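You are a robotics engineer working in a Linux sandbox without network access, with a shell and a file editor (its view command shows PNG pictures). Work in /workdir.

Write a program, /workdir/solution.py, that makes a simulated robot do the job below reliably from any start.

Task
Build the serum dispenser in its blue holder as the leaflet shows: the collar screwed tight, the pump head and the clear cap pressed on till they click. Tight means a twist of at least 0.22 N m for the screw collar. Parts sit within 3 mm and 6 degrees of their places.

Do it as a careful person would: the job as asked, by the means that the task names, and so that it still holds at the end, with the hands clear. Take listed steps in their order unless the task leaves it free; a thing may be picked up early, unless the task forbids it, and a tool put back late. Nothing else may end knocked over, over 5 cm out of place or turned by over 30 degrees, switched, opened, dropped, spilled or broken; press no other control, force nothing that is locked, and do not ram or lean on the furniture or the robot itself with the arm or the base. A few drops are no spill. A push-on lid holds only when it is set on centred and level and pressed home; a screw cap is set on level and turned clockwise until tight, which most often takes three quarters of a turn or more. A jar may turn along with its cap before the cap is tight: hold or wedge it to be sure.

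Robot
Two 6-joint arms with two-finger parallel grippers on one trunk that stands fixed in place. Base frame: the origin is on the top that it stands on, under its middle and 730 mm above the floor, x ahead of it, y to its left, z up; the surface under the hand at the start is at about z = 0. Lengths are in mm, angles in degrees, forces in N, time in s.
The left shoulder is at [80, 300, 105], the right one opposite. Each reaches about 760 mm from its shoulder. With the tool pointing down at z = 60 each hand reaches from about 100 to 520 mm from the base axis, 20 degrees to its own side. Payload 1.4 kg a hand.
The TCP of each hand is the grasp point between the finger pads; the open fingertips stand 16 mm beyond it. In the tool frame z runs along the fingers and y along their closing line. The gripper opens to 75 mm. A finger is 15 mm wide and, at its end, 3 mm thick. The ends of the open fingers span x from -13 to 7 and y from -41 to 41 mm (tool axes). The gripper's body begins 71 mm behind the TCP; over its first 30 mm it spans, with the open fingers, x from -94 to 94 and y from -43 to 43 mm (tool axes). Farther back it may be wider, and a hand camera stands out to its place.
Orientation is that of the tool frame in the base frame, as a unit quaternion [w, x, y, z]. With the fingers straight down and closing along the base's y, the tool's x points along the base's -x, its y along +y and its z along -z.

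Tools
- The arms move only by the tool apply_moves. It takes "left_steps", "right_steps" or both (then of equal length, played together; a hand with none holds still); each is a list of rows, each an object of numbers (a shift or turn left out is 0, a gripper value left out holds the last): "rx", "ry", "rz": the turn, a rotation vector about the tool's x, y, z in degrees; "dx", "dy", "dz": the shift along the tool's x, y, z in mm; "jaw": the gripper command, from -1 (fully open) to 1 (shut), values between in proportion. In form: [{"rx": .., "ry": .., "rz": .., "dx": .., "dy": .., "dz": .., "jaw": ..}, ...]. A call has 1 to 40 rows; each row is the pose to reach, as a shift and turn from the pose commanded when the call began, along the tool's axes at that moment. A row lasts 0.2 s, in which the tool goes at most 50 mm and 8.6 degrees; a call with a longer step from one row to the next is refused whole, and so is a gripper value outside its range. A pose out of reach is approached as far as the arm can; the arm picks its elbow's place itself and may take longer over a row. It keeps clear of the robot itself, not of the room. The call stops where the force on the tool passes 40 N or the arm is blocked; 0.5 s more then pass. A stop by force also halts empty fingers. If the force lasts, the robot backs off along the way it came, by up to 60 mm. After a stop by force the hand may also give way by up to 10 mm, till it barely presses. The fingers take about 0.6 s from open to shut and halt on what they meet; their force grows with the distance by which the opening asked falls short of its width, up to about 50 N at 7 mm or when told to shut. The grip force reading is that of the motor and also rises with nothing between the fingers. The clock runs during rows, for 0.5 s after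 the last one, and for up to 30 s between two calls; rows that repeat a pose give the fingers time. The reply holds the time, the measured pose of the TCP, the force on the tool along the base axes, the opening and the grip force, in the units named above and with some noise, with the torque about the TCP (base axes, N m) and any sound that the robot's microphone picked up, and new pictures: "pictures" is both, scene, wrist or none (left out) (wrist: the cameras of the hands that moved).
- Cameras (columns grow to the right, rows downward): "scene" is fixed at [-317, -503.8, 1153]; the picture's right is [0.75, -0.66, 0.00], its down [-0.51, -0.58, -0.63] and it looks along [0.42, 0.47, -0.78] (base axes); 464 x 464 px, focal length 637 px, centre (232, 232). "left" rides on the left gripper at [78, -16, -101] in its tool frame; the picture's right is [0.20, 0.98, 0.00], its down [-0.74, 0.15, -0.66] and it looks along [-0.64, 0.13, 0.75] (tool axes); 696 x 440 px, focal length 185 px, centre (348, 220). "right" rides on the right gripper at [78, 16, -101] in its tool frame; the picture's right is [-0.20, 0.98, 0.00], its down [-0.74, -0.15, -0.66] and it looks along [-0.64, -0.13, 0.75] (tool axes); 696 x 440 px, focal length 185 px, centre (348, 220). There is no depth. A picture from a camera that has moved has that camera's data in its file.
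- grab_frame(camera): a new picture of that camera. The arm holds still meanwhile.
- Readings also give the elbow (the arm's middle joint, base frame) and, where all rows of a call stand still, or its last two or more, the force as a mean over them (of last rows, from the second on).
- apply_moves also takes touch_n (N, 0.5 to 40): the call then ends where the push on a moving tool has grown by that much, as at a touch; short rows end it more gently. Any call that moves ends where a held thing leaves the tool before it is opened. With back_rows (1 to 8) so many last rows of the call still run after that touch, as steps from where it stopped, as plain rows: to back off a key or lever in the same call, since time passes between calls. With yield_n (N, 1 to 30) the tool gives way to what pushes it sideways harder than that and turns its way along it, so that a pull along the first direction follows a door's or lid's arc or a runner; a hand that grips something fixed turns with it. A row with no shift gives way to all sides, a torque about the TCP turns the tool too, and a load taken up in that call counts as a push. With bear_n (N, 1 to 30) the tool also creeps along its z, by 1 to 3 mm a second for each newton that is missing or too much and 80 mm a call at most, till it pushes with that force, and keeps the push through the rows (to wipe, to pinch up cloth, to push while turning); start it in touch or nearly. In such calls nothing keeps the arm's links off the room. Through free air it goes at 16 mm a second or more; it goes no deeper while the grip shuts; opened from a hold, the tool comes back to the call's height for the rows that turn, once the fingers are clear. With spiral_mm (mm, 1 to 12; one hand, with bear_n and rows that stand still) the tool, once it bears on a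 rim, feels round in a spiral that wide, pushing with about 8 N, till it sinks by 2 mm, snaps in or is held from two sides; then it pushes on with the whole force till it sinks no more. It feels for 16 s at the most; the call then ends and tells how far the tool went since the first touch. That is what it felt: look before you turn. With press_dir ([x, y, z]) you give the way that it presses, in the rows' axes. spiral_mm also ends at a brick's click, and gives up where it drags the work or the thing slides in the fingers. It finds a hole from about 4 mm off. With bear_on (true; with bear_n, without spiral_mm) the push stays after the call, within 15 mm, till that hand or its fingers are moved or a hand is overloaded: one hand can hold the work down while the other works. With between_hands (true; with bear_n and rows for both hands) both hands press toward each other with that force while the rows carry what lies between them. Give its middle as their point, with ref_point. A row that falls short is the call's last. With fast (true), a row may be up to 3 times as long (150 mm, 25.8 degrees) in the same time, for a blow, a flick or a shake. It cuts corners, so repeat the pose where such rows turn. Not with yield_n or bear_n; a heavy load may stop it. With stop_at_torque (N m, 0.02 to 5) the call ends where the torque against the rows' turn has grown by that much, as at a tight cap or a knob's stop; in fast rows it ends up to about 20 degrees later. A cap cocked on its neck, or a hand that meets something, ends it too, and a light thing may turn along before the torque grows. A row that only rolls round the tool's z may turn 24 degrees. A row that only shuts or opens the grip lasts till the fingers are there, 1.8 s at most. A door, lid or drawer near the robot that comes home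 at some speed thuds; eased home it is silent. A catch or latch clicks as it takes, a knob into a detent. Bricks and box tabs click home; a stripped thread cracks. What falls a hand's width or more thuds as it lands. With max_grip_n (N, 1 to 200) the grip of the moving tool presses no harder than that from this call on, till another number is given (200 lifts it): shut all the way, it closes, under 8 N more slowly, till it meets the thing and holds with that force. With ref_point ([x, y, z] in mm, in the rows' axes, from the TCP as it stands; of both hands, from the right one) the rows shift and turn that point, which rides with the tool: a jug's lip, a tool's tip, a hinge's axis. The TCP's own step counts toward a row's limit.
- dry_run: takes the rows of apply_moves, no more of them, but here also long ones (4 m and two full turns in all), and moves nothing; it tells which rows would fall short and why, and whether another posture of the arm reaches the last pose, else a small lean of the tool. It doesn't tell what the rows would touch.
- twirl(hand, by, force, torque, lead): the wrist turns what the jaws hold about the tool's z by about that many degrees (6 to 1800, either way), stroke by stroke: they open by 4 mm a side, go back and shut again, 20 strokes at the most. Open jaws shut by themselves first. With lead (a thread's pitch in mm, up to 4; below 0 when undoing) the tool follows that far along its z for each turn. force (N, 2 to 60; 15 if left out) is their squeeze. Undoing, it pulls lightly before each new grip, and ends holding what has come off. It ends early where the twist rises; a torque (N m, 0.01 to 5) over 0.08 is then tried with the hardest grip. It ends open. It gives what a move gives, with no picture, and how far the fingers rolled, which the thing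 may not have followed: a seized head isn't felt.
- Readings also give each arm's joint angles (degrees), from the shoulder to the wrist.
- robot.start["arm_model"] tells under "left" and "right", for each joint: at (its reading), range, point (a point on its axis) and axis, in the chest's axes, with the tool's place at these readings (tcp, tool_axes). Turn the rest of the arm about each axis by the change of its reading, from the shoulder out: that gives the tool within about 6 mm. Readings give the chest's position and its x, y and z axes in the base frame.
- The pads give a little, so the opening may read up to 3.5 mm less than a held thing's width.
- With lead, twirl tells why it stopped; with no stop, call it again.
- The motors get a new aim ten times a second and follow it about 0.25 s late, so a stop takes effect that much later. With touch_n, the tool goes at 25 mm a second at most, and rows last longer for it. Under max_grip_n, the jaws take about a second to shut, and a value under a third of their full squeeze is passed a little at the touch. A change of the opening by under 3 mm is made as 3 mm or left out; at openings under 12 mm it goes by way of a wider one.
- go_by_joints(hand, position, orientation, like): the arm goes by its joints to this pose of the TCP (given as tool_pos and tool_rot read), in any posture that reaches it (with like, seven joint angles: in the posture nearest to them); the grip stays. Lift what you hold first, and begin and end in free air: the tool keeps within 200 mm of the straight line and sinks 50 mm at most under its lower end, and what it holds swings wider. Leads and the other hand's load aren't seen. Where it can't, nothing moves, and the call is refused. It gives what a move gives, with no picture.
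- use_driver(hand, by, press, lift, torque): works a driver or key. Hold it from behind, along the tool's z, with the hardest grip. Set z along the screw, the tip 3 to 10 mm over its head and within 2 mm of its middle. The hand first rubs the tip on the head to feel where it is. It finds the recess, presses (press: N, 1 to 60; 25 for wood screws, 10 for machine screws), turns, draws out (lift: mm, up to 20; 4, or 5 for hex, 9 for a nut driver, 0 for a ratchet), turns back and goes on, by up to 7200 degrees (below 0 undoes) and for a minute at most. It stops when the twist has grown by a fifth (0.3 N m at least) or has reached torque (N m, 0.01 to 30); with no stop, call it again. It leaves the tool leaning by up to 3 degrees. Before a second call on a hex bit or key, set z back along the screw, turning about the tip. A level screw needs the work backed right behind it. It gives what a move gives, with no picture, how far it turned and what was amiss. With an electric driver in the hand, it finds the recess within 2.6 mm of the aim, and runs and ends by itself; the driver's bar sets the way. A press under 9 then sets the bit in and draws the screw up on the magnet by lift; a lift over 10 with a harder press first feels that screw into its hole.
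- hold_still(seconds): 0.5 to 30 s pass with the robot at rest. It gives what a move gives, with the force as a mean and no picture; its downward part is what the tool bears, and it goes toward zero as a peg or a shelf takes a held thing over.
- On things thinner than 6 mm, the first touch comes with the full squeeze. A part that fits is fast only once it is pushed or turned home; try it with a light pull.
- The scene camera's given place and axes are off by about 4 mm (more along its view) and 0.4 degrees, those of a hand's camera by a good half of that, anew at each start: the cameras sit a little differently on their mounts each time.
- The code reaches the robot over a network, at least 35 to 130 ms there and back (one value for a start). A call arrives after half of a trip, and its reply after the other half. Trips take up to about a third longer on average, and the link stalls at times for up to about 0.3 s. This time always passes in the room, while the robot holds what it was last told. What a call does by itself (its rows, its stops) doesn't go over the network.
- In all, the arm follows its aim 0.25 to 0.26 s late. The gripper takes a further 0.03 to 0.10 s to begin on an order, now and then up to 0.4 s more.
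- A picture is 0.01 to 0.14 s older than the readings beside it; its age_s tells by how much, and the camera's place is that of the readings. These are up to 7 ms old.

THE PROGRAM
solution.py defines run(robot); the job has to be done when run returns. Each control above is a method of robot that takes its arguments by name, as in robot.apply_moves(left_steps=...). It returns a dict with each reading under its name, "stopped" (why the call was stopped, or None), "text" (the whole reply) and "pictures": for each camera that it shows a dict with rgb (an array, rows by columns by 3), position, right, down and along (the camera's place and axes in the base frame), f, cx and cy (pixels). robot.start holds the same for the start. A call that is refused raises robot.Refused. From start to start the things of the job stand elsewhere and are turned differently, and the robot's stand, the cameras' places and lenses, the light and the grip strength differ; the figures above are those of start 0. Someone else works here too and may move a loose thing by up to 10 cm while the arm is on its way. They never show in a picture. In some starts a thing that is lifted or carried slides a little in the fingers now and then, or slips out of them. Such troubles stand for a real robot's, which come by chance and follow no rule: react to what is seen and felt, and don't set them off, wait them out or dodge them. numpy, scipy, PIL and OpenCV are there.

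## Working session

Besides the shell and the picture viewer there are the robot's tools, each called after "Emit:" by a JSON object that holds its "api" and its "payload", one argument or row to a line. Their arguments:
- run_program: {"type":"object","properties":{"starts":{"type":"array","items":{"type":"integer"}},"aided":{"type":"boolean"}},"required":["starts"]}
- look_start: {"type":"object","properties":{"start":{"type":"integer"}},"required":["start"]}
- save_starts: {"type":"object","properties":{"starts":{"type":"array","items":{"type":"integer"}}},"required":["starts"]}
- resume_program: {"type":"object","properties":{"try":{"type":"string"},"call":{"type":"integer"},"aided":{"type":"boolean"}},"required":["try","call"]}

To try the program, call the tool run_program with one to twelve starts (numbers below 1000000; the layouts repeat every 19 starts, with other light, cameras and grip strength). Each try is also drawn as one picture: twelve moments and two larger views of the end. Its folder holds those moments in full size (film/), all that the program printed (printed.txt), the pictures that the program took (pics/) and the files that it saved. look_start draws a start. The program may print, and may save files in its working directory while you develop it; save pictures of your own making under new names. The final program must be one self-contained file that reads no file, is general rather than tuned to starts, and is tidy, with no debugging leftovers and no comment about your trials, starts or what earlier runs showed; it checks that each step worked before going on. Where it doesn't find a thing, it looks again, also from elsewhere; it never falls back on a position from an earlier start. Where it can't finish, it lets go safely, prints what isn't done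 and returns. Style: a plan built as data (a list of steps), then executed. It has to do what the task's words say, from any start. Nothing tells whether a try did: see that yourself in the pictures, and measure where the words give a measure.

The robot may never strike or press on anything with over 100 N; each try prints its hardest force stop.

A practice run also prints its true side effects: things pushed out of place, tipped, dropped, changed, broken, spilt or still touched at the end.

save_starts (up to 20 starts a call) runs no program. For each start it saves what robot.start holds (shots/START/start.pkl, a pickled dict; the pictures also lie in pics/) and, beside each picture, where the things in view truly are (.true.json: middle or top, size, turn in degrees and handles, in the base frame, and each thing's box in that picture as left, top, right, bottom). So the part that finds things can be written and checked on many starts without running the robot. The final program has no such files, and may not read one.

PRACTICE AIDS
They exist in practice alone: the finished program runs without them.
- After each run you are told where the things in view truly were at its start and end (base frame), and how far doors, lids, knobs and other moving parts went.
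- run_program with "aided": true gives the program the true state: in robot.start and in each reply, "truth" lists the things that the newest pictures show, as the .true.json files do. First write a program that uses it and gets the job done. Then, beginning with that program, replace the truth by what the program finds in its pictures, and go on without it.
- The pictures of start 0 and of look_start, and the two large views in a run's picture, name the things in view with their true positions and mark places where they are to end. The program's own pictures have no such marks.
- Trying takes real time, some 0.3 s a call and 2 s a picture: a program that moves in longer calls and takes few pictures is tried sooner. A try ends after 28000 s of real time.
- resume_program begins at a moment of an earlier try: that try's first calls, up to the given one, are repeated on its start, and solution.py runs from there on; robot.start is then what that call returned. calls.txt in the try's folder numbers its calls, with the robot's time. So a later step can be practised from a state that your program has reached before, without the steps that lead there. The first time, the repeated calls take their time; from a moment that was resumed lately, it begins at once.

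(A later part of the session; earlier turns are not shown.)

Emit:
{"api": "run_program", "payload": {
  "starts": [26,27,28,29,32,33,35,36,37,38,39,49],
  "aided": true
}}

```text
start 26: the program ran to its end; ended at 1012 s after 531 calls; force stops 0; side effects: none; picture: runs/039_start26/film.png
truly, at the start (base frame, mm): square outer case middle [355.0, 355.0, 41.0], turned -46.0 degrees; serum cartridge middle [164.0, 143.0, 44.0], turned 137.0 degrees; pump insert middle [240.0, -10.0, 23.0], turned -77.0 degrees; return spring middle [399.0, 25.0, 6.0], turned 28.0 degrees; screw collar middle [254.0, -84.0, 15.0], turned 179.0 degrees; pump head middle [379.0, -98.0, 13.0], turned 90.0 degrees; clear cap middle [148.0, -106.0, 21.0], turned -32.0 degrees; yellow hose plug middle [339.0, -185.0, 7.0], turned 180.0 degrees; black hose plug middle [293.0, -185.0, 7.0], turned 180.0 degrees; pump stand middle [280.0, 290.0, 7.0], turned -90.0 degrees; white hose plug middle [247.0, -185.0, 7.0], turned 180.0 degrees; serum dispenser leaflet middle [537.0, 126.0, 133.0], turned -90.0 degrees; red hose plug middle [201.0, -185.0, 7.0], turned 180.0 degrees; hose chart middle [597.0, -550.0, 114.0], turned -90.0 degrees
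truly, at the end (base frame, mm): square outer case middle [300.0, 100.0, 51.0], turned -91.0 degrees; pump insert middle [301.0, 99.0, 111.0], turned -58.0 degrees; screw collar middle [300.0, 100.0, 97.0], turned -169.0 degrees; pump head middle [301.0, 99.0, 131.0], turned 102.0 degrees; clear cap middle [300.0, 100.0, 128.0], turned 5.0 degrees; pump stand middle [280.0, 290.0, 7.0], turned -90.0 degrees; white hose plug middle [247.0, -185.0, 7.0], turned 180.0 degrees; red hose plug middle [201.0, -185.0, 7.0], turned 180.0 degrees; black hose plug middle [293.0, -185.0, 7.0], turned 180.0 degrees; yellow hose plug middle [339.0, -185.0, 7.0], turned 180.0 degrees; hose chart middle [597.0, -550.0, 114.0], turned -90.0 degrees; serum dispenser leaflet middle [537.0, 126.0, 133.0], turned -90.0 degrees
ALL DONE 531 1601

start 27: the program ran to its end; ended at 1059 s after 551 calls; force stops 0; side effects: none; picture: runs/039_start27/film.png
truly, at the start (base frame, mm): square outer case middle [371.0, 305.0, 41.0], turned -96.0 degrees; serum cartridge middle [102.0, 172.0, 44.0], turned -171.0 degrees; pump insert middle [280.0, 190.0, 23.0], turned -126.0 degrees; return spring middle [385.0, 222.0, 6.0], turned 3.0 degrees; screw collar middle [241.0, -107.0, 15.0], turned 168.0 degrees; pump head middle [360.0, -48.0, 13.0], turned 99.0 degrees; clear cap middle [123.0, 12.0, 21.0], turned -11.0 degrees; yellow hose plug middle [339.0, -185.0, 7.0], turned 180.0 degrees; black hose plug middle [293.0, -185.0, 7.0], turned 180.0 degrees; pump stand middle [280.0, 290.0, 7.0], turned -90.0 degrees; serum dispenser leaflet middle [534.0, 49.0, 133.0], turned -94.0 degrees; hose chart middle [597.0, -550.0, 114.0], turned -90.0 degrees
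truly, at the end (base frame, mm): square outer case middle [299.0, 101.0, 51.0], turned -90.0 degrees; pump insert middle [300.0, 101.0, 111.0], turned -149.0 degrees; screw collar middle [299.0, 101.0, 97.0], turned -173.0 degrees; pump head middle [300.0, 101.0, 131.0], turned 157.0 degrees; clear cap middle [299.0, 101.0, 128.0], turned -13.0 degrees; pump stand middle [280.0, 290.0, 7.0], turned -90.0 degrees; white hose plug middle [247.0, -185.0, 7.0], turned 180.0 degrees; red hose plug middle [201.0, -185.0, 7.0], turned 180.0 degrees; black hose plug middle [293.0, -185.0, 7.0], turned 180.0 degrees; yellow hose plug middle [339.0, -185.0, 7.0], turned 180.0 degrees; hose chart middle [597.0, -550.0, 114.0], turned -90.0 degrees; serum dispenser leaflet middle [534.0, 49.0, 133.0], turned -94.0 degrees
398 Trying again: the pump head was not where it had been.
ALL DONE 551 1551

start 28: the program ran to its end; ended at 887 s after 494 calls; force stops 0; side effects: none; picture: runs/039_start28/film.png
truly, at the start (base frame, mm): square outer case middle [310.0, -29.0, 41.0], turned 176.0 degrees; serum cartridge middle [333.0, 166.0, 44.0], turned -136.0 degrees; pump insert middle [179.0, 164.0, 23.0], turned 74.0 degrees; return spring middle [73.0, -139.0, 6.0], turned -57.0 degrees; screw collar middle [202.0, -80.0, 15.0], turned 35.0 degrees; pump head middle [275.0, -89.0, 13.0], turned 148.0 degrees; clear cap middle [167.0, 7.0, 21.0], turned -4.0 degrees; yellow hose plug middle [289.0, -235.0, 7.0], turned 180.0 degrees; black hose plug middle [243.0, -235.0, 7.0], turned 180.0 degrees; white hose plug middle [197.0, -235.0, 7.0], turned 180.0 degrees; red hose plug middle [151.0, -235.0, 7.0], turned 180.0 degrees; pump stand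 middle [230.0, 240.0, 7.0], turned -90.0 degrees; serum dispenser leaflet middle [509.0, 0.0, 133.0], turned -85.0 degrees; hose chart middle [547.0, -600.0, 114.0], turned -90.0 degrees
truly, at the end (base frame, mm): square outer case middle [250.0, 49.0, 51.0], turned -180.0 degrees; pump insert middle [250.0, 49.0, 111.0], turned 39.0 degrees; screw collar middle [250.0, 49.0, 97.0], turned 46.0 degrees; pump head middle [250.0, 49.0, 131.0], turned 158.0 degrees; clear cap middle [250.0, 49.0, 128.0], turned 3.0 degrees; black hose plug middle [243.0, -235.0, 7.0], turned 180.0 degrees; white hose plug middle [197.0, -235.0, 7.0], turned 180.0 degrees; yellow hose plug middle [289.0, -235.0, 7.0], turned 180.0 degrees; red hose plug middle [151.0, -235.0, 7.0], turned 180.0 degrees; hose chart middle [547.0, -600.0, 114.0], turned -90.0 degrees
ALL DONE 494 1416

start 29: the program ran to its end; ended at 917 s after 485 calls; force stops 0; side effects: none; picture: runs/039_start29/film.png
truly, at the start (base frame, mm): square outer case middle [199.0, -107.0, 41.0], turned 136.0 degrees; serum cartridge middle [382.0, 363.0, 44.0], turned -68.0 degrees; pump insert middle [390.0, 171.0, 23.0], turned -65.0 degrees; return spring middle [288.0, 344.0, 6.0], turned -133.0 degrees; screw collar middle [300.0, -120.0, 15.0], turned -91.0 degrees; pump head middle [322.0, -56.0, 13.0], turned 97.0 degrees; clear cap middle [254.0, -17.0, 21.0], turned 52.0 degrees; yellow hose plug middle [339.0, -185.0, 7.0], turned 180.0 degrees; black hose plug middle [293.0, -185.0, 7.0], turned 180.0 degrees; pump stand middle [280.0, 290.0, 7.0], turned -90.0 degrees; white hose plug middle [247.0, -185.0, 7.0], turned 180.0 degrees; serum dispenser leaflet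 middle [553.0, 141.0, 133.0], turned -98.0 degrees; red hose plug middle [201.0, -185.0, 7.0], turned 180.0 degrees; hose chart middle [597.0, -550.0, 114.0], turned -90.0 degrees
truly, at the end (base frame, mm): square outer case middle [300.0, 100.0, 51.0], turned 180.0 degrees; pump insert middle [300.0, 100.0, 111.0], turned -85.0 degrees; screw collar middle [300.0, 100.0, 97.0], turned -77.0 degrees; pump head middle [300.0, 100.0, 131.0], turned 111.0 degrees; clear cap middle [300.0, 100.0, 128.0], turned 69.0 degrees; pump stand middle [280.0, 290.0, 7.0], turned -90.0 degrees; white hose plug middle [247.0, -185.0, 7.0], turned 180.0 degrees; red hose plug middle [201.0, -185.0, 7.0], turned 180.0 degrees; black hose plug middle [293.0, -185.0, 7.0], turned 180.0 degrees; yellow hose plug middle [339.0, -185.0, 7.0], turned 180.0 degrees; hose chart middle [597.0, -550.0, 114.0], turned -90.0 degrees; serum dispenser leaflet middle [553.0, 141.0, 133.0], turned -98.0 degrees
ALL DONE 485 1452

start 32: the program ran to its end; ended at 881 s after 485 calls; force stops 0; side effects: none; picture: runs/039_start32/film.png
truly, at the start (base frame, mm): square outer case middle [108.0, 167.0, 41.0], turned -94.0 degrees; serum cartridge middle [210.0, 207.0, 44.0], turned 147.0 degrees; pump insert middle [347.0, 135.0, 23.0], turned -125.0 degrees; return spring middle [278.0, 271.0, 6.0], turned 71.0 degrees; screw collar middle [167.0, 8.0, 15.0], turned -130.0 degrees; pump head middle [352.0, 50.0, 13.0], turned 31.0 degrees; clear cap middle [258.0, -18.0, 21.0], turned 132.0 degrees; yellow hose plug middle [289.0, -185.0, 7.0], turned 180.0 degrees; black hose plug middle [243.0, -185.0, 7.0], turned 180.0 degrees; pump stand middle [230.0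, 290.0, 7.0], turned -90.0 degrees; serum dispenser leaflet middle [510.0, 114.0, 133.0], turned -92.0 degrees; red hose plug middle [151.0, -185.0, 7.0], turned 180.0 degrees; hose chart middle [547.0, -550.0, 114.0], turned -90.0 degrees
truly, at the end (base frame, mm): square outer case middle [250.0, 100.0, 51.0], turned -180.0 degrees; pump insert middle [250.0, 100.0, 111.0], turned -143.0 degrees; screw collar middle [250.0, 100.0, 97.0], turned -126.0 degrees; pump head middle [250.0, 100.0, 131.0], turned 55.0 degrees; clear cap middle [250.0, 100.0, 128.0], turned 144.0 degrees; pump stand middle [230.0, 290.0, 7.0], turned -90.0 degrees; black hose plug middle [243.0, -185.0, 7.0], turned 180.0 degrees; yellow hose plug middle [289.0, -185.0, 7.0], turned 180.0 degrees; white hose plug middle [197.0, -185.0, 7.0], turned 180.0 degrees; red hose plug middle [151.0, -185.0, 7.0], turned 180.0 degrees; hose chart middle [547.0, -550.0, 114.0], turned -90.0 degrees; serum dispenser leaflet middle [510.0, 114.0, 133.0], turned -92.0 degrees
ALL DONE 485 1413

start 33: the program ran to its end; ended at 540 s after 280 calls; force stops 0; side effects: none; picture: runs/039_start33/film.png
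truly, at the start (base frame, mm): square outer case middle [333.0, -105.0, 41.0], turned 30.0 degrees; serum cartridge middle [235.0, 119.0, 44.0], turned 92.0 degrees; pump insert middle [371.0, 58.0, 23.0], turned -145.0 degrees; return spring middle [189.0, -137.0, 6.0], turned -132.0 degrees; screw collar middle [146.0, 83.0, 15.0], turned 112.0 degrees; pump head middle [388.0, -41.0, 13.0], turned -62.0 degrees; clear cap middle [439.0, 52.0, 21.0], turned -161.0 degrees; yellow hose plug middle [339.0, -285.0, 7.0], turned 180.0 degrees; black hose plug middle [293.0, -285.0, 7.0], turned 180.0 degrees; white hose plug middle [247.0, -285.0, 7.0], turned 180.0 degrees; pump stand middle [280.0, 190.0, 7.0], turned -90.0 degrees; red hose plug middle [201.0, -285.0, 7.0], turned 180.0 degrees; serum dispenser leaflet middle [579.0, 0.0, 133.0], turned -90.0 degrees
truly, at the end (base frame, mm): square outer case middle [300.0, 0.0, 51.0], turned 90.0 degrees; serum cartridge middle [301.0, 0.0, 58.0], turned 76.0 degrees; pump insert middle [300.0, 0.0, 111.0], turned -156.0 degrees; return spring middle [189.0, -137.0, 6.0], turned -132.0 degrees; screw collar middle [300.0, 0.0, 103.0], turned 86.0 degrees; pump head middle [388.0, -41.0, 13.0], turned -62.0 degrees; clear cap middle [439.0, 52.0, 21.0], turned -161.0 degrees; white hose plug middle [247.0, -285.0, 7.0], turned 180.0 degrees; red hose plug middle [201.0, -285.0, 7.0], turned 180.0 degrees; black hose plug middle [293.0, -285.0, 7.0], turned 180.0 degrees; yellow hose plug middle [339.0, -285.0, 7.0], turned 180.0 degrees; hose chart middle [597.0, -650.0, 114.0], turned -90.0 degrees
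275 STOPPED screw the collar tight the right hand fell short of its goal

start 35: the program ran to its end; ended at 1016 s after 558 calls; force stops 0; side effects: none; picture: runs/039_start35/film.png
truly, at the start (base frame, mm): square outer case middle [101.0, 144.0, 41.0], turned -113.0 degrees; serum cartridge middle [282.0, -18.0, 44.0], turned -138.0 degrees; pump insert middle [390.0, 22.0, 23.0], turned -54.0 degrees; return spring middle [293.0, 225.0, 6.0], turned 169.0 degrees; screw collar middle [183.0, -58.0, 15.0], turned 147.0 degrees; pump head middle [335.0, 185.0, 13.0], turned -9.0 degrees; clear cap middle [336.0, -111.0, 21.0], turned -148.0 degrees; yellow hose plug middle [339.0, -185.0, 7.0], turned 180.0 degrees; black hose plug middle [293.0, -185.0, 7.0], turned 180.0 degrees; pump stand middle [280.0, 290.0, 7.0], turned -90.0 degrees; white hose plug middle [247.0, -185.0, 7.0], turned 180.0 degrees; red hose plug middle [201.0, -185.0, 7.0], turned 180.0 degrees; serum dispenser leaflet middle [554.0, 90.0, 133.0], turned -84.0 degrees; hose chart middle [597.0, -550.0, 114.0], turned -90.0 degrees
truly, at the end (base frame, mm): square outer case middle [300.0, 100.0, 51.0], turned -179.0 degrees; pump insert middle [300.0, 100.0, 111.0], turned -55.0 degrees; screw collar middle [300.0, 100.0, 97.0], turned 174.0 degrees; pump head middle [300.0, 100.0, 131.0], turned -44.0 degrees; clear cap middle [300.0, 100.0, 128.0], turned -132.0 degrees; pump stand middle [280.0, 290.0, 7.0], turned -90.0 degrees; white hose plug middle [247.0, -185.0, 7.0], turned 180.0 degrees; black hose plug middle [293.0, -185.0, 7.0], turned 180.0 degrees; red hose plug middle [201.0, -185.0, 7.0], turned 180.0 degrees; yellow hose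 plug middle [339.0, -185.0, 7.0], turned 180.0 degrees; hose chart middle [597.0, -550.0, 114.0], turned -90.0 degrees; serum dispenser leaflet middle [554.0, 90.0, 133.0], turned -84.0 degrees
63 Trying again: the case has slipped out of the fingers.
454 Trying again: the pump head was not where it had been.
ALL DONE 558 1597

start 36: the program ran to its end; ended at 1004 s after 561 calls; force stops 0; side effects: none; picture: runs/039_start36/film.png
truly, at the start (base frame, mm): square outer case middle [84.0, 158.0, 41.0], turned -8.0 degrees; serum cartridge middle [317.0, -137.0, 44.0], turned -113.0 degrees; pump insert middle [375.0, 18.0, 23.0], turned 106.0 degrees; screw collar middle [182.0, -28.0, 15.0], turned -149.0 degrees; pump head middle [322.0, 135.0, 13.0], turned -161.0 degrees; clear cap middle [405.0, 113.0, 21.0], turned -56.0 degrees; yellow hose plug middle [339.0, -285.0, 7.0], turned 180.0 degrees; black hose plug middle [293.0, -285.0, 7.0], turned 180.0 degrees; white hose plug middle [247.0, -285.0, 7.0], turned 180.0 degrees; pump stand middle [280.0, 190.0, 7.0], turned -90.0 degrees; red hose plug middle [201.0, -285.0, 7.0], turned 180.0 degrees; serum dispenser leaflet middle [575.0, -42.0, 133.0], turned -92.0 degrees
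truly, at the end (base frame, mm): square outer case middle [300.0, 0.0, 51.0], turned -1.0 degrees; pump insert middle [301.0, -1.0, 111.0], turned 99.0 degrees; screw collar middle [300.0, 0.0, 97.0], turned 174.0 degrees; pump head middle [301.0, -1.0, 131.0], turned -168.0 degrees; clear cap middle [300.0, 0.0, 128.0], turned -78.0 degrees; white hose plug middle [247.0, -285.0, 7.0], turned 180.0 degrees; black hose plug middle [293.0, -285.0, 7.0], turned 180.0 degrees; red hose plug middle [201.0, -285.0, 7.0], turned 180.0 degrees; yellow hose plug middle [339.0, -285.0, 7.0], turned 180.0 degrees; pump stand middle [280.0, 190.0, 7.0], turned -90.0 degrees; hose chart middle [597.0, -650.0, 114.0], turned -90.0 degrees
64 Trying again: the left hand fell short of its goal.
ALL DONE 561 1547

start 37: the program ran to its end; ended at 898 s after 482 calls; force stops 0; side effects: none; picture: runs/039_start37/film.png
truly, at the start (base frame, mm): square outer case middle [285.0, 153.0, 41.0], turned 146.0 degrees; serum cartridge middle [377.0, 90.0, 44.0], turned 51.0 degrees; pump insert middle [167.0, 463.0, 23.0], turned -178.0 degrees; return spring middle [356.0, 204.0, 6.0], turned 2.0 degrees; screw collar middle [170.0, 380.0, 15.0], turned 95.0 degrees; pump head middle [82.0, 152.0, 13.0], turned 110.0 degrees; clear cap middle [332.0, 415.0, 21.0], turned -109.0 degrees; pump stand middle [280.0, 490.0, 7.0], turned -90.0 degrees; hose chart middle [597.0, -350.0, 114.0], turned -90.0 degrees; yellow hose plug middle [339.0, 15.0, 7.0], turned 180.0 degrees; black hose plug middle [293.0, 15.0, 7.0], turned 180.0 degrees; white hose plug middle [247.0, 15.0, 7.0], turned 180.0 degrees; red hose plug middle [201.0, 15.0, 7.0], turned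 180.0 degrees
truly, at the end (base frame, mm): square outer case middle [300.0, 300.0, 51.0], turned 179.0 degrees; pump insert middle [300.0, 300.0, 111.0], turned 101.0 degrees; screw collar middle [300.0, 300.0, 97.0], turned -3.0 degrees; pump head middle [300.0, 300.0, 131.0], turned 154.0 degrees; clear cap middle [300.0, 300.0, 128.0], turned -132.0 degrees; red hose plug middle [201.0, 15.0, 7.0], turned 180.0 degrees; white hose plug middle [247.0, 15.0, 7.0], turned 180.0 degrees; black hose plug middle [293.0, 15.0, 7.0], turned 180.0 degrees; yellow hose plug middle [339.0, 15.0, 7.0], turned 180.0 degrees; hose chart middle [597.0, -350.0, 114.0], turned -90.0 degrees; pump stand middle [280.0, 490.0, 7.0], turned -90.0 degrees; serum dispenser leaflet middle [579.0, 300.0, 133.0], turned -90.0 degrees
ALL DONE 482 1328

start 38: the program ran to its end; ended at 878 s after 485 calls; force stops 0; side effects: none; picture: runs/039_start38/film.png
truly, at the start (base frame, mm): square outer case middle [242.0, 213.0, 41.0], turned -89.0 degrees; serum cartridge middle [118.0, 113.0, 44.0], turned 7.0 degrees; pump insert middle [361.0, 222.0, 23.0], turned 62.0 degrees; return spring middle [393.0, 171.0, 6.0], turned -150.0 degrees; screw collar middle [144.0, -23.0, 15.0], turned -16.0 degrees; pump head middle [175.0, 184.0, 13.0], turned 78.0 degrees; clear cap middle [277.0, -43.0, 21.0], turned 34.0 degrees; yellow hose plug middle [289.0, -185.0, 7.0], turned 180.0 degrees; black hose plug middle [243.0, -185.0, 7.0], turned 180.0 degrees; white hose plug middle [197.0, -185.0, 7.0], turned 180.0 degrees; pump stand middle [230.0, 290.0, 7.0], turned -90.0 degrees; red hose plug middle [151.0, -185.0, 7.0], turned 180.0 degrees;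 serum dispenser leaflet middle [523.0, 107.0, 133.0], turned -89.0 degrees; hose chart middle [547.0, -550.0, 114.0], turned -90.0 degrees
truly, at the end (base frame, mm): square outer case middle [249.0, 101.0, 51.0], turned 180.0 degrees; pump insert middle [250.0, 101.0, 111.0], turned 28.0 degrees; screw collar middle [249.0, 101.0, 97.0], turned 47.0 degrees; pump head middle [250.0, 101.0, 131.0], turned 17.0 degrees; clear cap middle [249.0, 101.0, 128.0], turned 46.0 degrees; pump stand middle [230.0, 290.0, 7.0], turned -90.0 degrees; black hose plug middle [243.0, -185.0, 7.0], turned 180.0 degrees; yellow hose plug middle [289.0, -185.0, 7.0], turned 180.0 degrees; white hose plug middle [197.0, -185.0, 7.0], turned 180.0 degrees; red hose plug middle [151.0, -185.0, 7.0], turned 180.0 degrees; hose chart middle [547.0, -550.0, 114.0], turned -90.0 degrees; serum dispenser leaflet middle [523.0, 107.0, 133.0], turned -89.0 degrees
220 Trying again: the collar was not where it had been.
ALL DONE 485 1396

start 39: the program ran to its end; ended at 900 s after 480 calls; force stops 0; side effects: none; picture: runs/039_start39/film.png
truly, at the start (base frame, mm): square outer case middle [388.0, 78.0, 41.0], turned 54.0 degrees; serum cartridge middle [410.0, -61.0, 44.0], turned 174.0 degrees; pump insert middle [114.0, 127.0, 23.0], turned -38.0 degrees; return spring middle [430.0, 8.0, 6.0], turned -123.0 degrees; screw collar middle [138.0, 22.0, 15.0], turned 52.0 degrees; pump head middle [206.0, 18.0, 13.0], turned 125.0 degrees; clear cap middle [156.0, -62.0, 21.0], turned -29.0 degrees; yellow hose plug middle [339.0, -285.0, 7.0], turned 180.0 degrees; black hose plug middle [293.0, -285.0, 7.0], turned 180.0 degrees; pump stand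 middle [280.0, 190.0, 7.0], turned -90.0 degrees; white hose plug middle [247.0, -285.0, 7.0], turned 180.0 degrees; red hose plug middle [201.0, -285.0, 7.0], turned 180.0 degrees; serum dispenser leaflet middle [572.0, -19.0, 133.0], turned -92.0 degrees
truly, at the end (base frame, mm): square outer case middle [300.0, 0.0, 51.0], turned 0.0 degrees; serum cartridge middle [300.0, 0.0, 58.0], turned -170.0 degrees; return spring middle [299.0, -1.0, 120.0], turned -131.0 degrees; screw collar middle [300.0, 0.0, 97.0], turned 47.0 degrees; pump head middle [300.0, -1.0, 131.0], turned 102.0 degrees; clear cap middle [300.0, 0.0, 128.0], turned -47.0 degrees; white hose plug middle [247.0, -285.0, 7.0], turned 180.0 degrees; black hose plug middle [293.0, -285.0, 7.0], turned 180.0 degrees; red hose plug middle [201.0, -285.0, 7.0], turned 180.0 degrees; yellow hose plug middle [339.0, -285.0, 7.0], turned 180.0 degrees; pump stand middle [280.0, 190.0, 7.0], turned -90.0 degrees; hose chart middle [597.0, -650.0, 114.0], turned -90.0 degrees
ALL DONE 480 1461

start 49: the program ran to its end; ended at 770 s after 435 calls; force stops 0; side effects: none; picture: runs/039_start49/film.png
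truly, at the start (base frame, mm): square outer case middle [248.0, 250.0, 41.0], turned 14.0 degrees; serum cartridge middle [391.0, 341.0, 44.0], turned -90.0 degrees; pump insert middle [313.0, 363.0, 23.0], turned -12.0 degrees; return spring middle [136.0, 512.0, 6.0], turned -73.0 degrees; screw collar middle [123.0, 615.0, 15.0], turned 116.0 degrees; pump head middle [61.0, 516.0, 13.0], turned 40.0 degrees; clear cap middle [348.0, 524.0, 21.0], turned 114.0 degrees; hose chart middle [547.0, -200.0, 114.0], turned -90.0 degrees; yellow hose plug middle [289.0, 165.0, 7.0], turned 180.0 degrees; serum dispenser leaflet middle [529.0, 450.0, 133.0], turned -90.0 degrees; black hose plug middle [243.0, 165.0, 7.0], turned 180.0 degrees; pump stand middle [230.0, 640.0, 7.0], turned -90.0 degrees
truly, at the end (base frame, mm): square outer case middle [250.0, 450.0, 51.0], turned 0.0 degrees; screw collar middle [250.0, 450.0, 97.0], turned 70.0 degrees; pump head middle [250.0, 449.0, 131.0], turned -14.0 degrees; clear cap middle [250.0, 450.0, 128.0], turned 95.0 degrees; yellow hose plug middle [289.0, 165.0, 7.0], turned 180.0 degrees; black hose plug middle [243.0, 165.0, 7.0], turned 180.0 degrees; white hose plug middle [197.0, 165.0, 7.0], turned 180.0 degrees; serum dispenser leaflet middle [529.0, 450.0, 133.0], turned -90.0 degrees; hose chart middle [547.0, -200.0, 114.0], turned -90.0 degrees
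ALL DONE 435 1152
```

```bash
cd /workdir; tail -40 runs/039_start33/spy.txt | cut -c1-260; echo ------; sed -n 1,60p runs/039_start36/spy.txt | cut -c1-220
```

```text
 202   held [-0.   0.1  0.   0.5  0.  -1. ] m0.64/75 max 0.65  w 4.9
 202   stack drift [-0.2  0.5  0.3] case [0.3 0.  0.3] m0.81/173 m0.65/157 | foot [ -0.4  -0.4 108.1] tilt 0.5
 204   held [ 0.   0.1 -0.   0.6 -0.  -1.2] m0.65/75 max 0.66  w 4.9
 204   stack drift [-0.2  0.6  0.4] case [0.4 0.1 0.4] m0.82/173 m0.63/156 | foot [ -0.7  -0.2 107.5] tilt 0.6
 206   held [ 0.   0.1 -0.   0.4  0.  -1.1] m0.64/75 max 0.64  w 4.9
 206   stack drift [-0.2  0.6  0.3] case [0.4 0.  0.4] m0.81/173 m0.64/157 | foot [ -0.2  -0.5 108. ] tilt 0.6
 222 feed [23.3 28. ] 103.0@0/1 100.5@0/3 100.4@1/4 100.3@4/6 97.8@6/7 97.8@7/10 98.0@10/10 94.6@12/12 94.2@13/14 90.4@15/17 90.2@15/17 90.4@18/19 89.8@20/22 89.7@23/23 86.7@25/25 85.9@26/27 | side [-0.3  0.5] w 4.9
 226       TRUE pump insert [300.   0. 111.   0.] (was [300.  -1. 130.   0.] )
 226   stack drift [-0.6  0.3  0.4] case [ 0.3 -0.   0.5] m0.83/172 m0.58/177 | foot  
 226 measure pump insert 89.5 [0.48 0.47 0.41]
 226 time 812 robot 423.2
 226 ===== 4 set the collar on the case's neck
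 226 plan right [15.  75.9 50. ]
 233 glance collar [-0.2  0.6] m0.84/143 tone 0.72 tip z 63.1 w 59.1
 235 glance collar [-0.2  0. ] m0.86/141 tone 0.68 tip z 43.2 w 59.1
 237 glance collar [-0.   0.2] m0.85/139 tone 0.61 tip z 16.9 w 59.1
 241   settle [-1.6 -0.3 -6. ] -> [ 0.  -0.   0.6] 4
 244 gripped [0.2 0.5] m0.81/98 in tool [ 1.5  0.2 18.4] w 40.9 30.8
 246       TRUE screw collar [145.  84.  67.   1.] (was [145.  84.  15.   0.] ) est [155.3  84.4  66.8]
 246   held [-0.   0.4  0.   0.6  0.1 -0.9] m0.90/97 max 0.90  w 40.9
 252       TRUE screw collar [300.   1. 153.   0.] (was [145.  84.  67.   1.] ) est [309.   -2.8 153.2]
 252   held [ 0.   0.2 -0.1  0.6  0.1 -1. ] m0.90/98 max 0.90  w 40.9
 252   stack drift [-0.4 -0.4  0.3] case [0.6 0.3 0.5] m0.92/174 m0.78/211 | foot [ -0.3   0.1 137.7] tilt 0.2
 255       TRUE screw collar [299.   0. 123.   0.] (was [300.   1. 153.   0.] ) est [308.5  -3.2 123.5]
 255   held [ 0.   0.3 -0.2  0.7  0.2 -1. ] m0.87/98 max 0.88  w 40.9
 255   stack drift [-0.4 -0.1  0.2] case [0.3 0.1 0.5] m0.91/174 m0.85/113 | foot [ -0.6  -0.7 107.9] tilt 0.6
 257       TRUE screw collar [301.   1. 126.   0.] (was [299.   0. 123.   0.] ) est [310.   -2.1 126.1]
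 257   held [ 0.   0.2 -0.2  0.6  0.1 -0.9] m0.84/98 max 0.85  w 40.9
 257   stack drift [-0.  -0.2  0.3] case [0.2 0.2 0.6] m0.90/174 m0.79/136 | foot [  0.5   0.5 110.3] tilt 0.4
 259       TRUE screw collar [300.   1. 124.   0.] (was [301.   1. 126.   0.] ) est [309.3  -2.5 124.5]
 259   held [ 0.1  0.2 -0.3  0.7  0.1 -1. ] m0.85/98 max 0.86  w 40.9
 259   stack drift [-0.3 -0.   0.2] case [0.  0.2 0.6] m0.91/174 m0.84/116 | foot [ -0.1  -0.2 109. ] tilt 0.5
 268 feed [24.3 11. ] 102.4@0/-0 95.8@0/1 91.0@0/2 88.4@0/3 88.4@1/5 88.6@3/6 88.5@6/8 88.8@8/9 88.8@11/11 | side [0.6 0.1] w 40.9
 272       TRUE screw collar [300.   0. 103.   0.] (was [300.   1. 124.   0.] )
 272   stack drift [-0.6  0.1  0.1] case [-0.4  0.7  0.5] m0.91/174 m0.54/244 | foot  
 272 measure collar 87.7 [0.69]
 272 time 940 robot 516.6
 272 ===== 5 screw the collar tight
 272 plan right [  2.5 146.  192. ]
 275 ## STOPPED screw the collar tight the right hand fell short of its goal
------
   0 ===== 0 find the holder and the parts
  50   cand case 0 24 0.55[ 93. 158.] 0.08[ 90. 188.] 0.04[ 99. 126.] 0.02[ 73. 248.] 0.04[ 48. 221.] 0.00[ 60. 170.] 0.01[ 81. 278.] 0.01[120. 145.]
  50   cand cartridge 0 24 0.68[ 316. -145.] 0.01[ 308. -123.] 0.01[ 324. -166.] 0.00[ 289. -162.] 0.00[ 344. -146.]
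  50   cand collar 0 24 0.49[185. -31.] 0.00[189.   3.] 0.00[186. -65.] 0.01[ 338. -302.] 0.01[ 350. -338.] 0.00[218. -48.] 0.00[ 350. -366.]
  50   cand pump head 0 24 0.52[330. 128.] 0.07[ 285. -292.] 0.05[270. 175.] 0.00[288. 184.] 0.03[  33. -210.] 0.01[293. 189.] 0.02[ 395. -323.] 0.01[ 289. -280.]
  50   cand cap 0 24 0.31[413. 103.] 0.01[437.  98.] 0.00[ 50. 150.] 0.00[ 54. 202.] 0.00[418.  81.]
  50   cand pump insert 0 24 0.36[379.   9.] 0.09[ 246. -289.] 0.02[45.  8.] 0.00[ 252. -319.] 0.00[ 249. -356.] 0.05[ 410. -297.] 0.01[ 241. -373.] 0.00[ 8. 22.]
  50   cand spring 0 24 0.34[168.  70.] 0.08[ 286. -275.] 0.02[ 231. -357.] 0.01[ 230. -371.] 0.02[ 285. -390.] 0.01[ 232. -348.] 0.06[ 239. -273.] 0.01[ 285. -372.]
  50 time 357 robot 68.0
  50 ===== 1 stand the case in the holder
  50 plan left [ 10.  -10.7 -92.1]
  53 glance case [ 2.3 -0. ] m0.73/170 tone 0.76 tip z 115.4 w 57.0
  55 glance case [-0.6 -0.4] m0.77/168 tone 0.75 tip z 91.1 w 57.0
  57 glance case [ 0.2 -0.3] m0.72/165 tone 0.71 tip z 62.0 w 57.0
  61   settle [ -0.4  -1.  -10. ] -> [-0.4 -1.4 -8. ] 4
  64 ## Trying again: the left hand fell short of its goal.
  68   cand case 0 2 0.53[ 93. 159.] 0.08[ 49. 157.] 0.00[ 54. 131.] 0.05[124. 163.] 0.00[ 93. 122.] 0.00[ 86. 196.] 0.01[ 19. 172.] 0.00[ 29. 103.]
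  68   cand case 90.0 2 0.14[ 73. 152.] 0.13[ 61. 151.] 0.02[137. 153.]
  68 hunt case [ 92.8 159.4  41. ] tilt 0 dir -127
  68 plan right [27.5 78.6 87.9]
  73 glance case [-0.1 -0.2] m0.79/168 tone 0.77 tip z 118.8 w 57.0
  75 glance case [0.5 0.3] m0.81/167 tone 0.77 tip z 97.7 w 57.0
  77 glance case [0.6 0.6] m0.74/162 tone 0.71 tip z 58.2 w 57.0
  80   settle [-0.2  0.4 -4.4] -> [-0.3 -0.1  0.4] 3
  83 gripped [0.3 0.1] m0.62/113 in tool [ 2.6 -0.9 19. ] w 39.8 26.9
  85       TRUE square outer case [ 84. 157. 104.   1.] (was [ 84. 157.  41.   0.] ) est [ 94.4 159.6 103.5]
  85   held [-0.   0.4 -0.7  0.3  0.2 -0.9] m0.76/111 max 0.77  w 39.8
  91       TRUE square outer case [298.  -2.  84.   1.] (was [ 84. 157. 104.   1.] ) est [303.3  -7.1  83.6]
  91   held [ 0.   0.3 -0.9  1.   0.5 -1.8] m0.82/107 max 0.83  w 39.8
  91   stack drift [ 0.2 -0.1  0.5] case  m0.90/160 | foot [-0.6 -2.  42.7] tilt 0.7
  93       TRUE square outer case [298.   0.  84.   0.] (was [298.  -2.  84.   1.] ) est [302.4  -6.5  84.4]
  93   held [ 0.1  0.2 -0.9  1.   0.5 -1.8] m0.81/107 max 0.82  w 39.8
  93   stack drift [-0.   0.1 -0. ] case  m0.87/161 | foot [-1.2 -0.5 43.5] tilt 0.5
  95   held [-0.   0.2 -0.8  1.   0.5 -1.9] m0.80/107 max 0.81  w 39.8
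  95   stack drift [ 0.1 -0.1  0.1] case  m0.88/164 | foot [-0.2  0.2 44.3] tilt 0.4
 104 feed [36.9  4. ] 38.2@0/0 33.0@0/0 29.0@0/-2 26.0@0/-0 21.3@1/0 15.2@0/1 9.9@0/-0 9.8@0/2 9.7@2/7 | side [ 0.4 -0.2] w 39.8
 108       TRUE square outer case [300.   0.  51.   0.] (was [299.   1.  85.   0.] )
 108   stack drift [-0.2  0.   0.4] case  m0.76/197 | foot  
 108 measure case 10.4 [0.64]
 108 time 573 robot 252.6
 108 ===== 2 push the cartridge into the case
 108 plan right [15.  31.2 50.3]
 113 glance cartridge [ 0.7 -1. ] m0.93/123 tone 0.77 tip z 121.1 w 47.9
 115 glance cartridge [0.2 0.2] m0.93/123 tone 0.77 tip z 98.4 w 47.9
 117 glance cartridge [-0.1  0.1] m0.87/123 tone 0.77 tip z 77.8 w 47.9
 120   settle [-0.1 -0.1 -3.2] -> [ 0.5  0.4 -0.1] 3
 123 gripped [ 0.1 -0.1] m0.89/91 in tool [ 3.   0.2 18.7] w 28.9 36.3
 125       TRUE serum cartridge [ 317. -138.   92.    0.] (was [ 317. -138.   44.    0.] ) est [ 315.9 -145.6   91.7]
 125   held [-0.  -0.1  0.1 -0.2 -0.   0.5] m0.93/91 max 0.93  w 28.9
 132       TRUE serum cartridge [299.   1. 139.   1.] (was [ 317. -138.   92.    0.] ) est [302.9  -5.8 138.5]
 132   held [-0.1  0.3  0.2 -0.2 -0.   0.4] m0.90/91 max 0.90  w 28.9
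 132   stack drift [ 0.2 -0.3  0.3] case [ 1.9 -0.   0.1] m0.90/174 m0.82/107 | foot [-1.7  0.1 94.2] tilt 0.9
 134       TRUE serum cartridge [300.   0. 144.   1.] (was [299.   1. 139.   1.] ) est [304.   -6.8 143.7]
 134   held [-0.   0.3  0.1 -0.2 -0.   0.5] m0.88/91 max 0.88  w 28.9
 134   stack drift [ 0.4 -0.6  0.3] case [ 2.5 -0.   0.2] m0.92/173 m0.85/112 | foot [-0.5 -0.3 99.4] tilt 0.7
 136   held [-0.1  0.3  0.2 -0.2 -0.   0.5] m0.89/91 max 0.89  w 28.9
 136   stack drift [ 0.3 -0.4  0.3] case [ 2.4 -0.1  0.1] m0.91/173 m0.84/112 | foot [ 0.8  0.2 98.6] tilt 0.8
 138       TRUE serum cartridge [301.   1. 141.   1.] (was [301.   1. 143.   1.] ) est [304.7  -6.1 141.2]
 138   held [-0.1  0.3  0.3 -0.2 -0.   0.4] m0.88/91 max 0.90  w 28.9
 138   stack drift [-0.2 -0.2  0.3] case [ 2.5 -0.   0.2] m0.92/174 m0.82/111 | foot [ 0.7 -0.3 96.9] tilt 0.9
```

```bash
cd /workdir; grep -H "SLID\|FAILED\|##" runs/039_*/spy.txt | cut -c1-200; tail -25 runs/039_start33/calls.txt | cut -c1-250
```

```text
runs/039_start27/spy.txt: 398 ## Trying again: the pump head was not where it had been.
runs/039_start29/spy.txt:  73   held [ 0.   0.4  0.2  1.5 -0.3  1.2] m0.74/108 max 0.90 SLID w 39.6
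runs/039_start29/spy.txt: 114   held [-0.1 -1.5  0.3  0.5  0.3  3.7] m0.79/92 max 0.95 SLID w 28.6
runs/039_start33/spy.txt: 275 ## STOPPED screw the collar tight the right hand fell short of its goal
runs/039_start35/spy.txt:  63 ## Trying again: the case has slipped out of the fingers.
runs/039_start35/spy.txt: 454 ## Trying again: the pump head was not where it had been.
runs/039_start36/spy.txt:  64 ## Trying again: the left hand fell short of its goal.
runs/039_start37/spy.txt: 223   held [-0.1  2.3  0.  -0.4  0.1  0. ] m0.77/97 max 0.82 SLID w 40.6
runs/039_start38/spy.txt: 220 ## Trying again: the collar was not where it had been.
256 493.8 s apply_moves
257 493.9 s grab_frame
258 499.4 s apply_moves
259 499.7 s grab_frame
260 503.8 s apply_moves
261 504.8 s apply_moves
262 505.8 s apply_moves
263 506.8 s apply_moves
264 507.8 s apply_moves
265 508.8 s apply_moves
266 509.8 s apply_moves
267 510.8 s apply_moves
268 511.8 s apply_moves
269 513.0 s apply_moves
270 514.6 s apply_moves
271 516.6 s apply_moves
272 516.7 s grab_frame
273 519.8 s apply_moves
274 525.4 s apply_moves
275 526.2 s apply_moves
276 527.4 s apply_moves
277 529.0 s apply_moves
278 529.8 s apply_moves
279 531.8 s apply_moves
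280 540.4 s apply_moves
```

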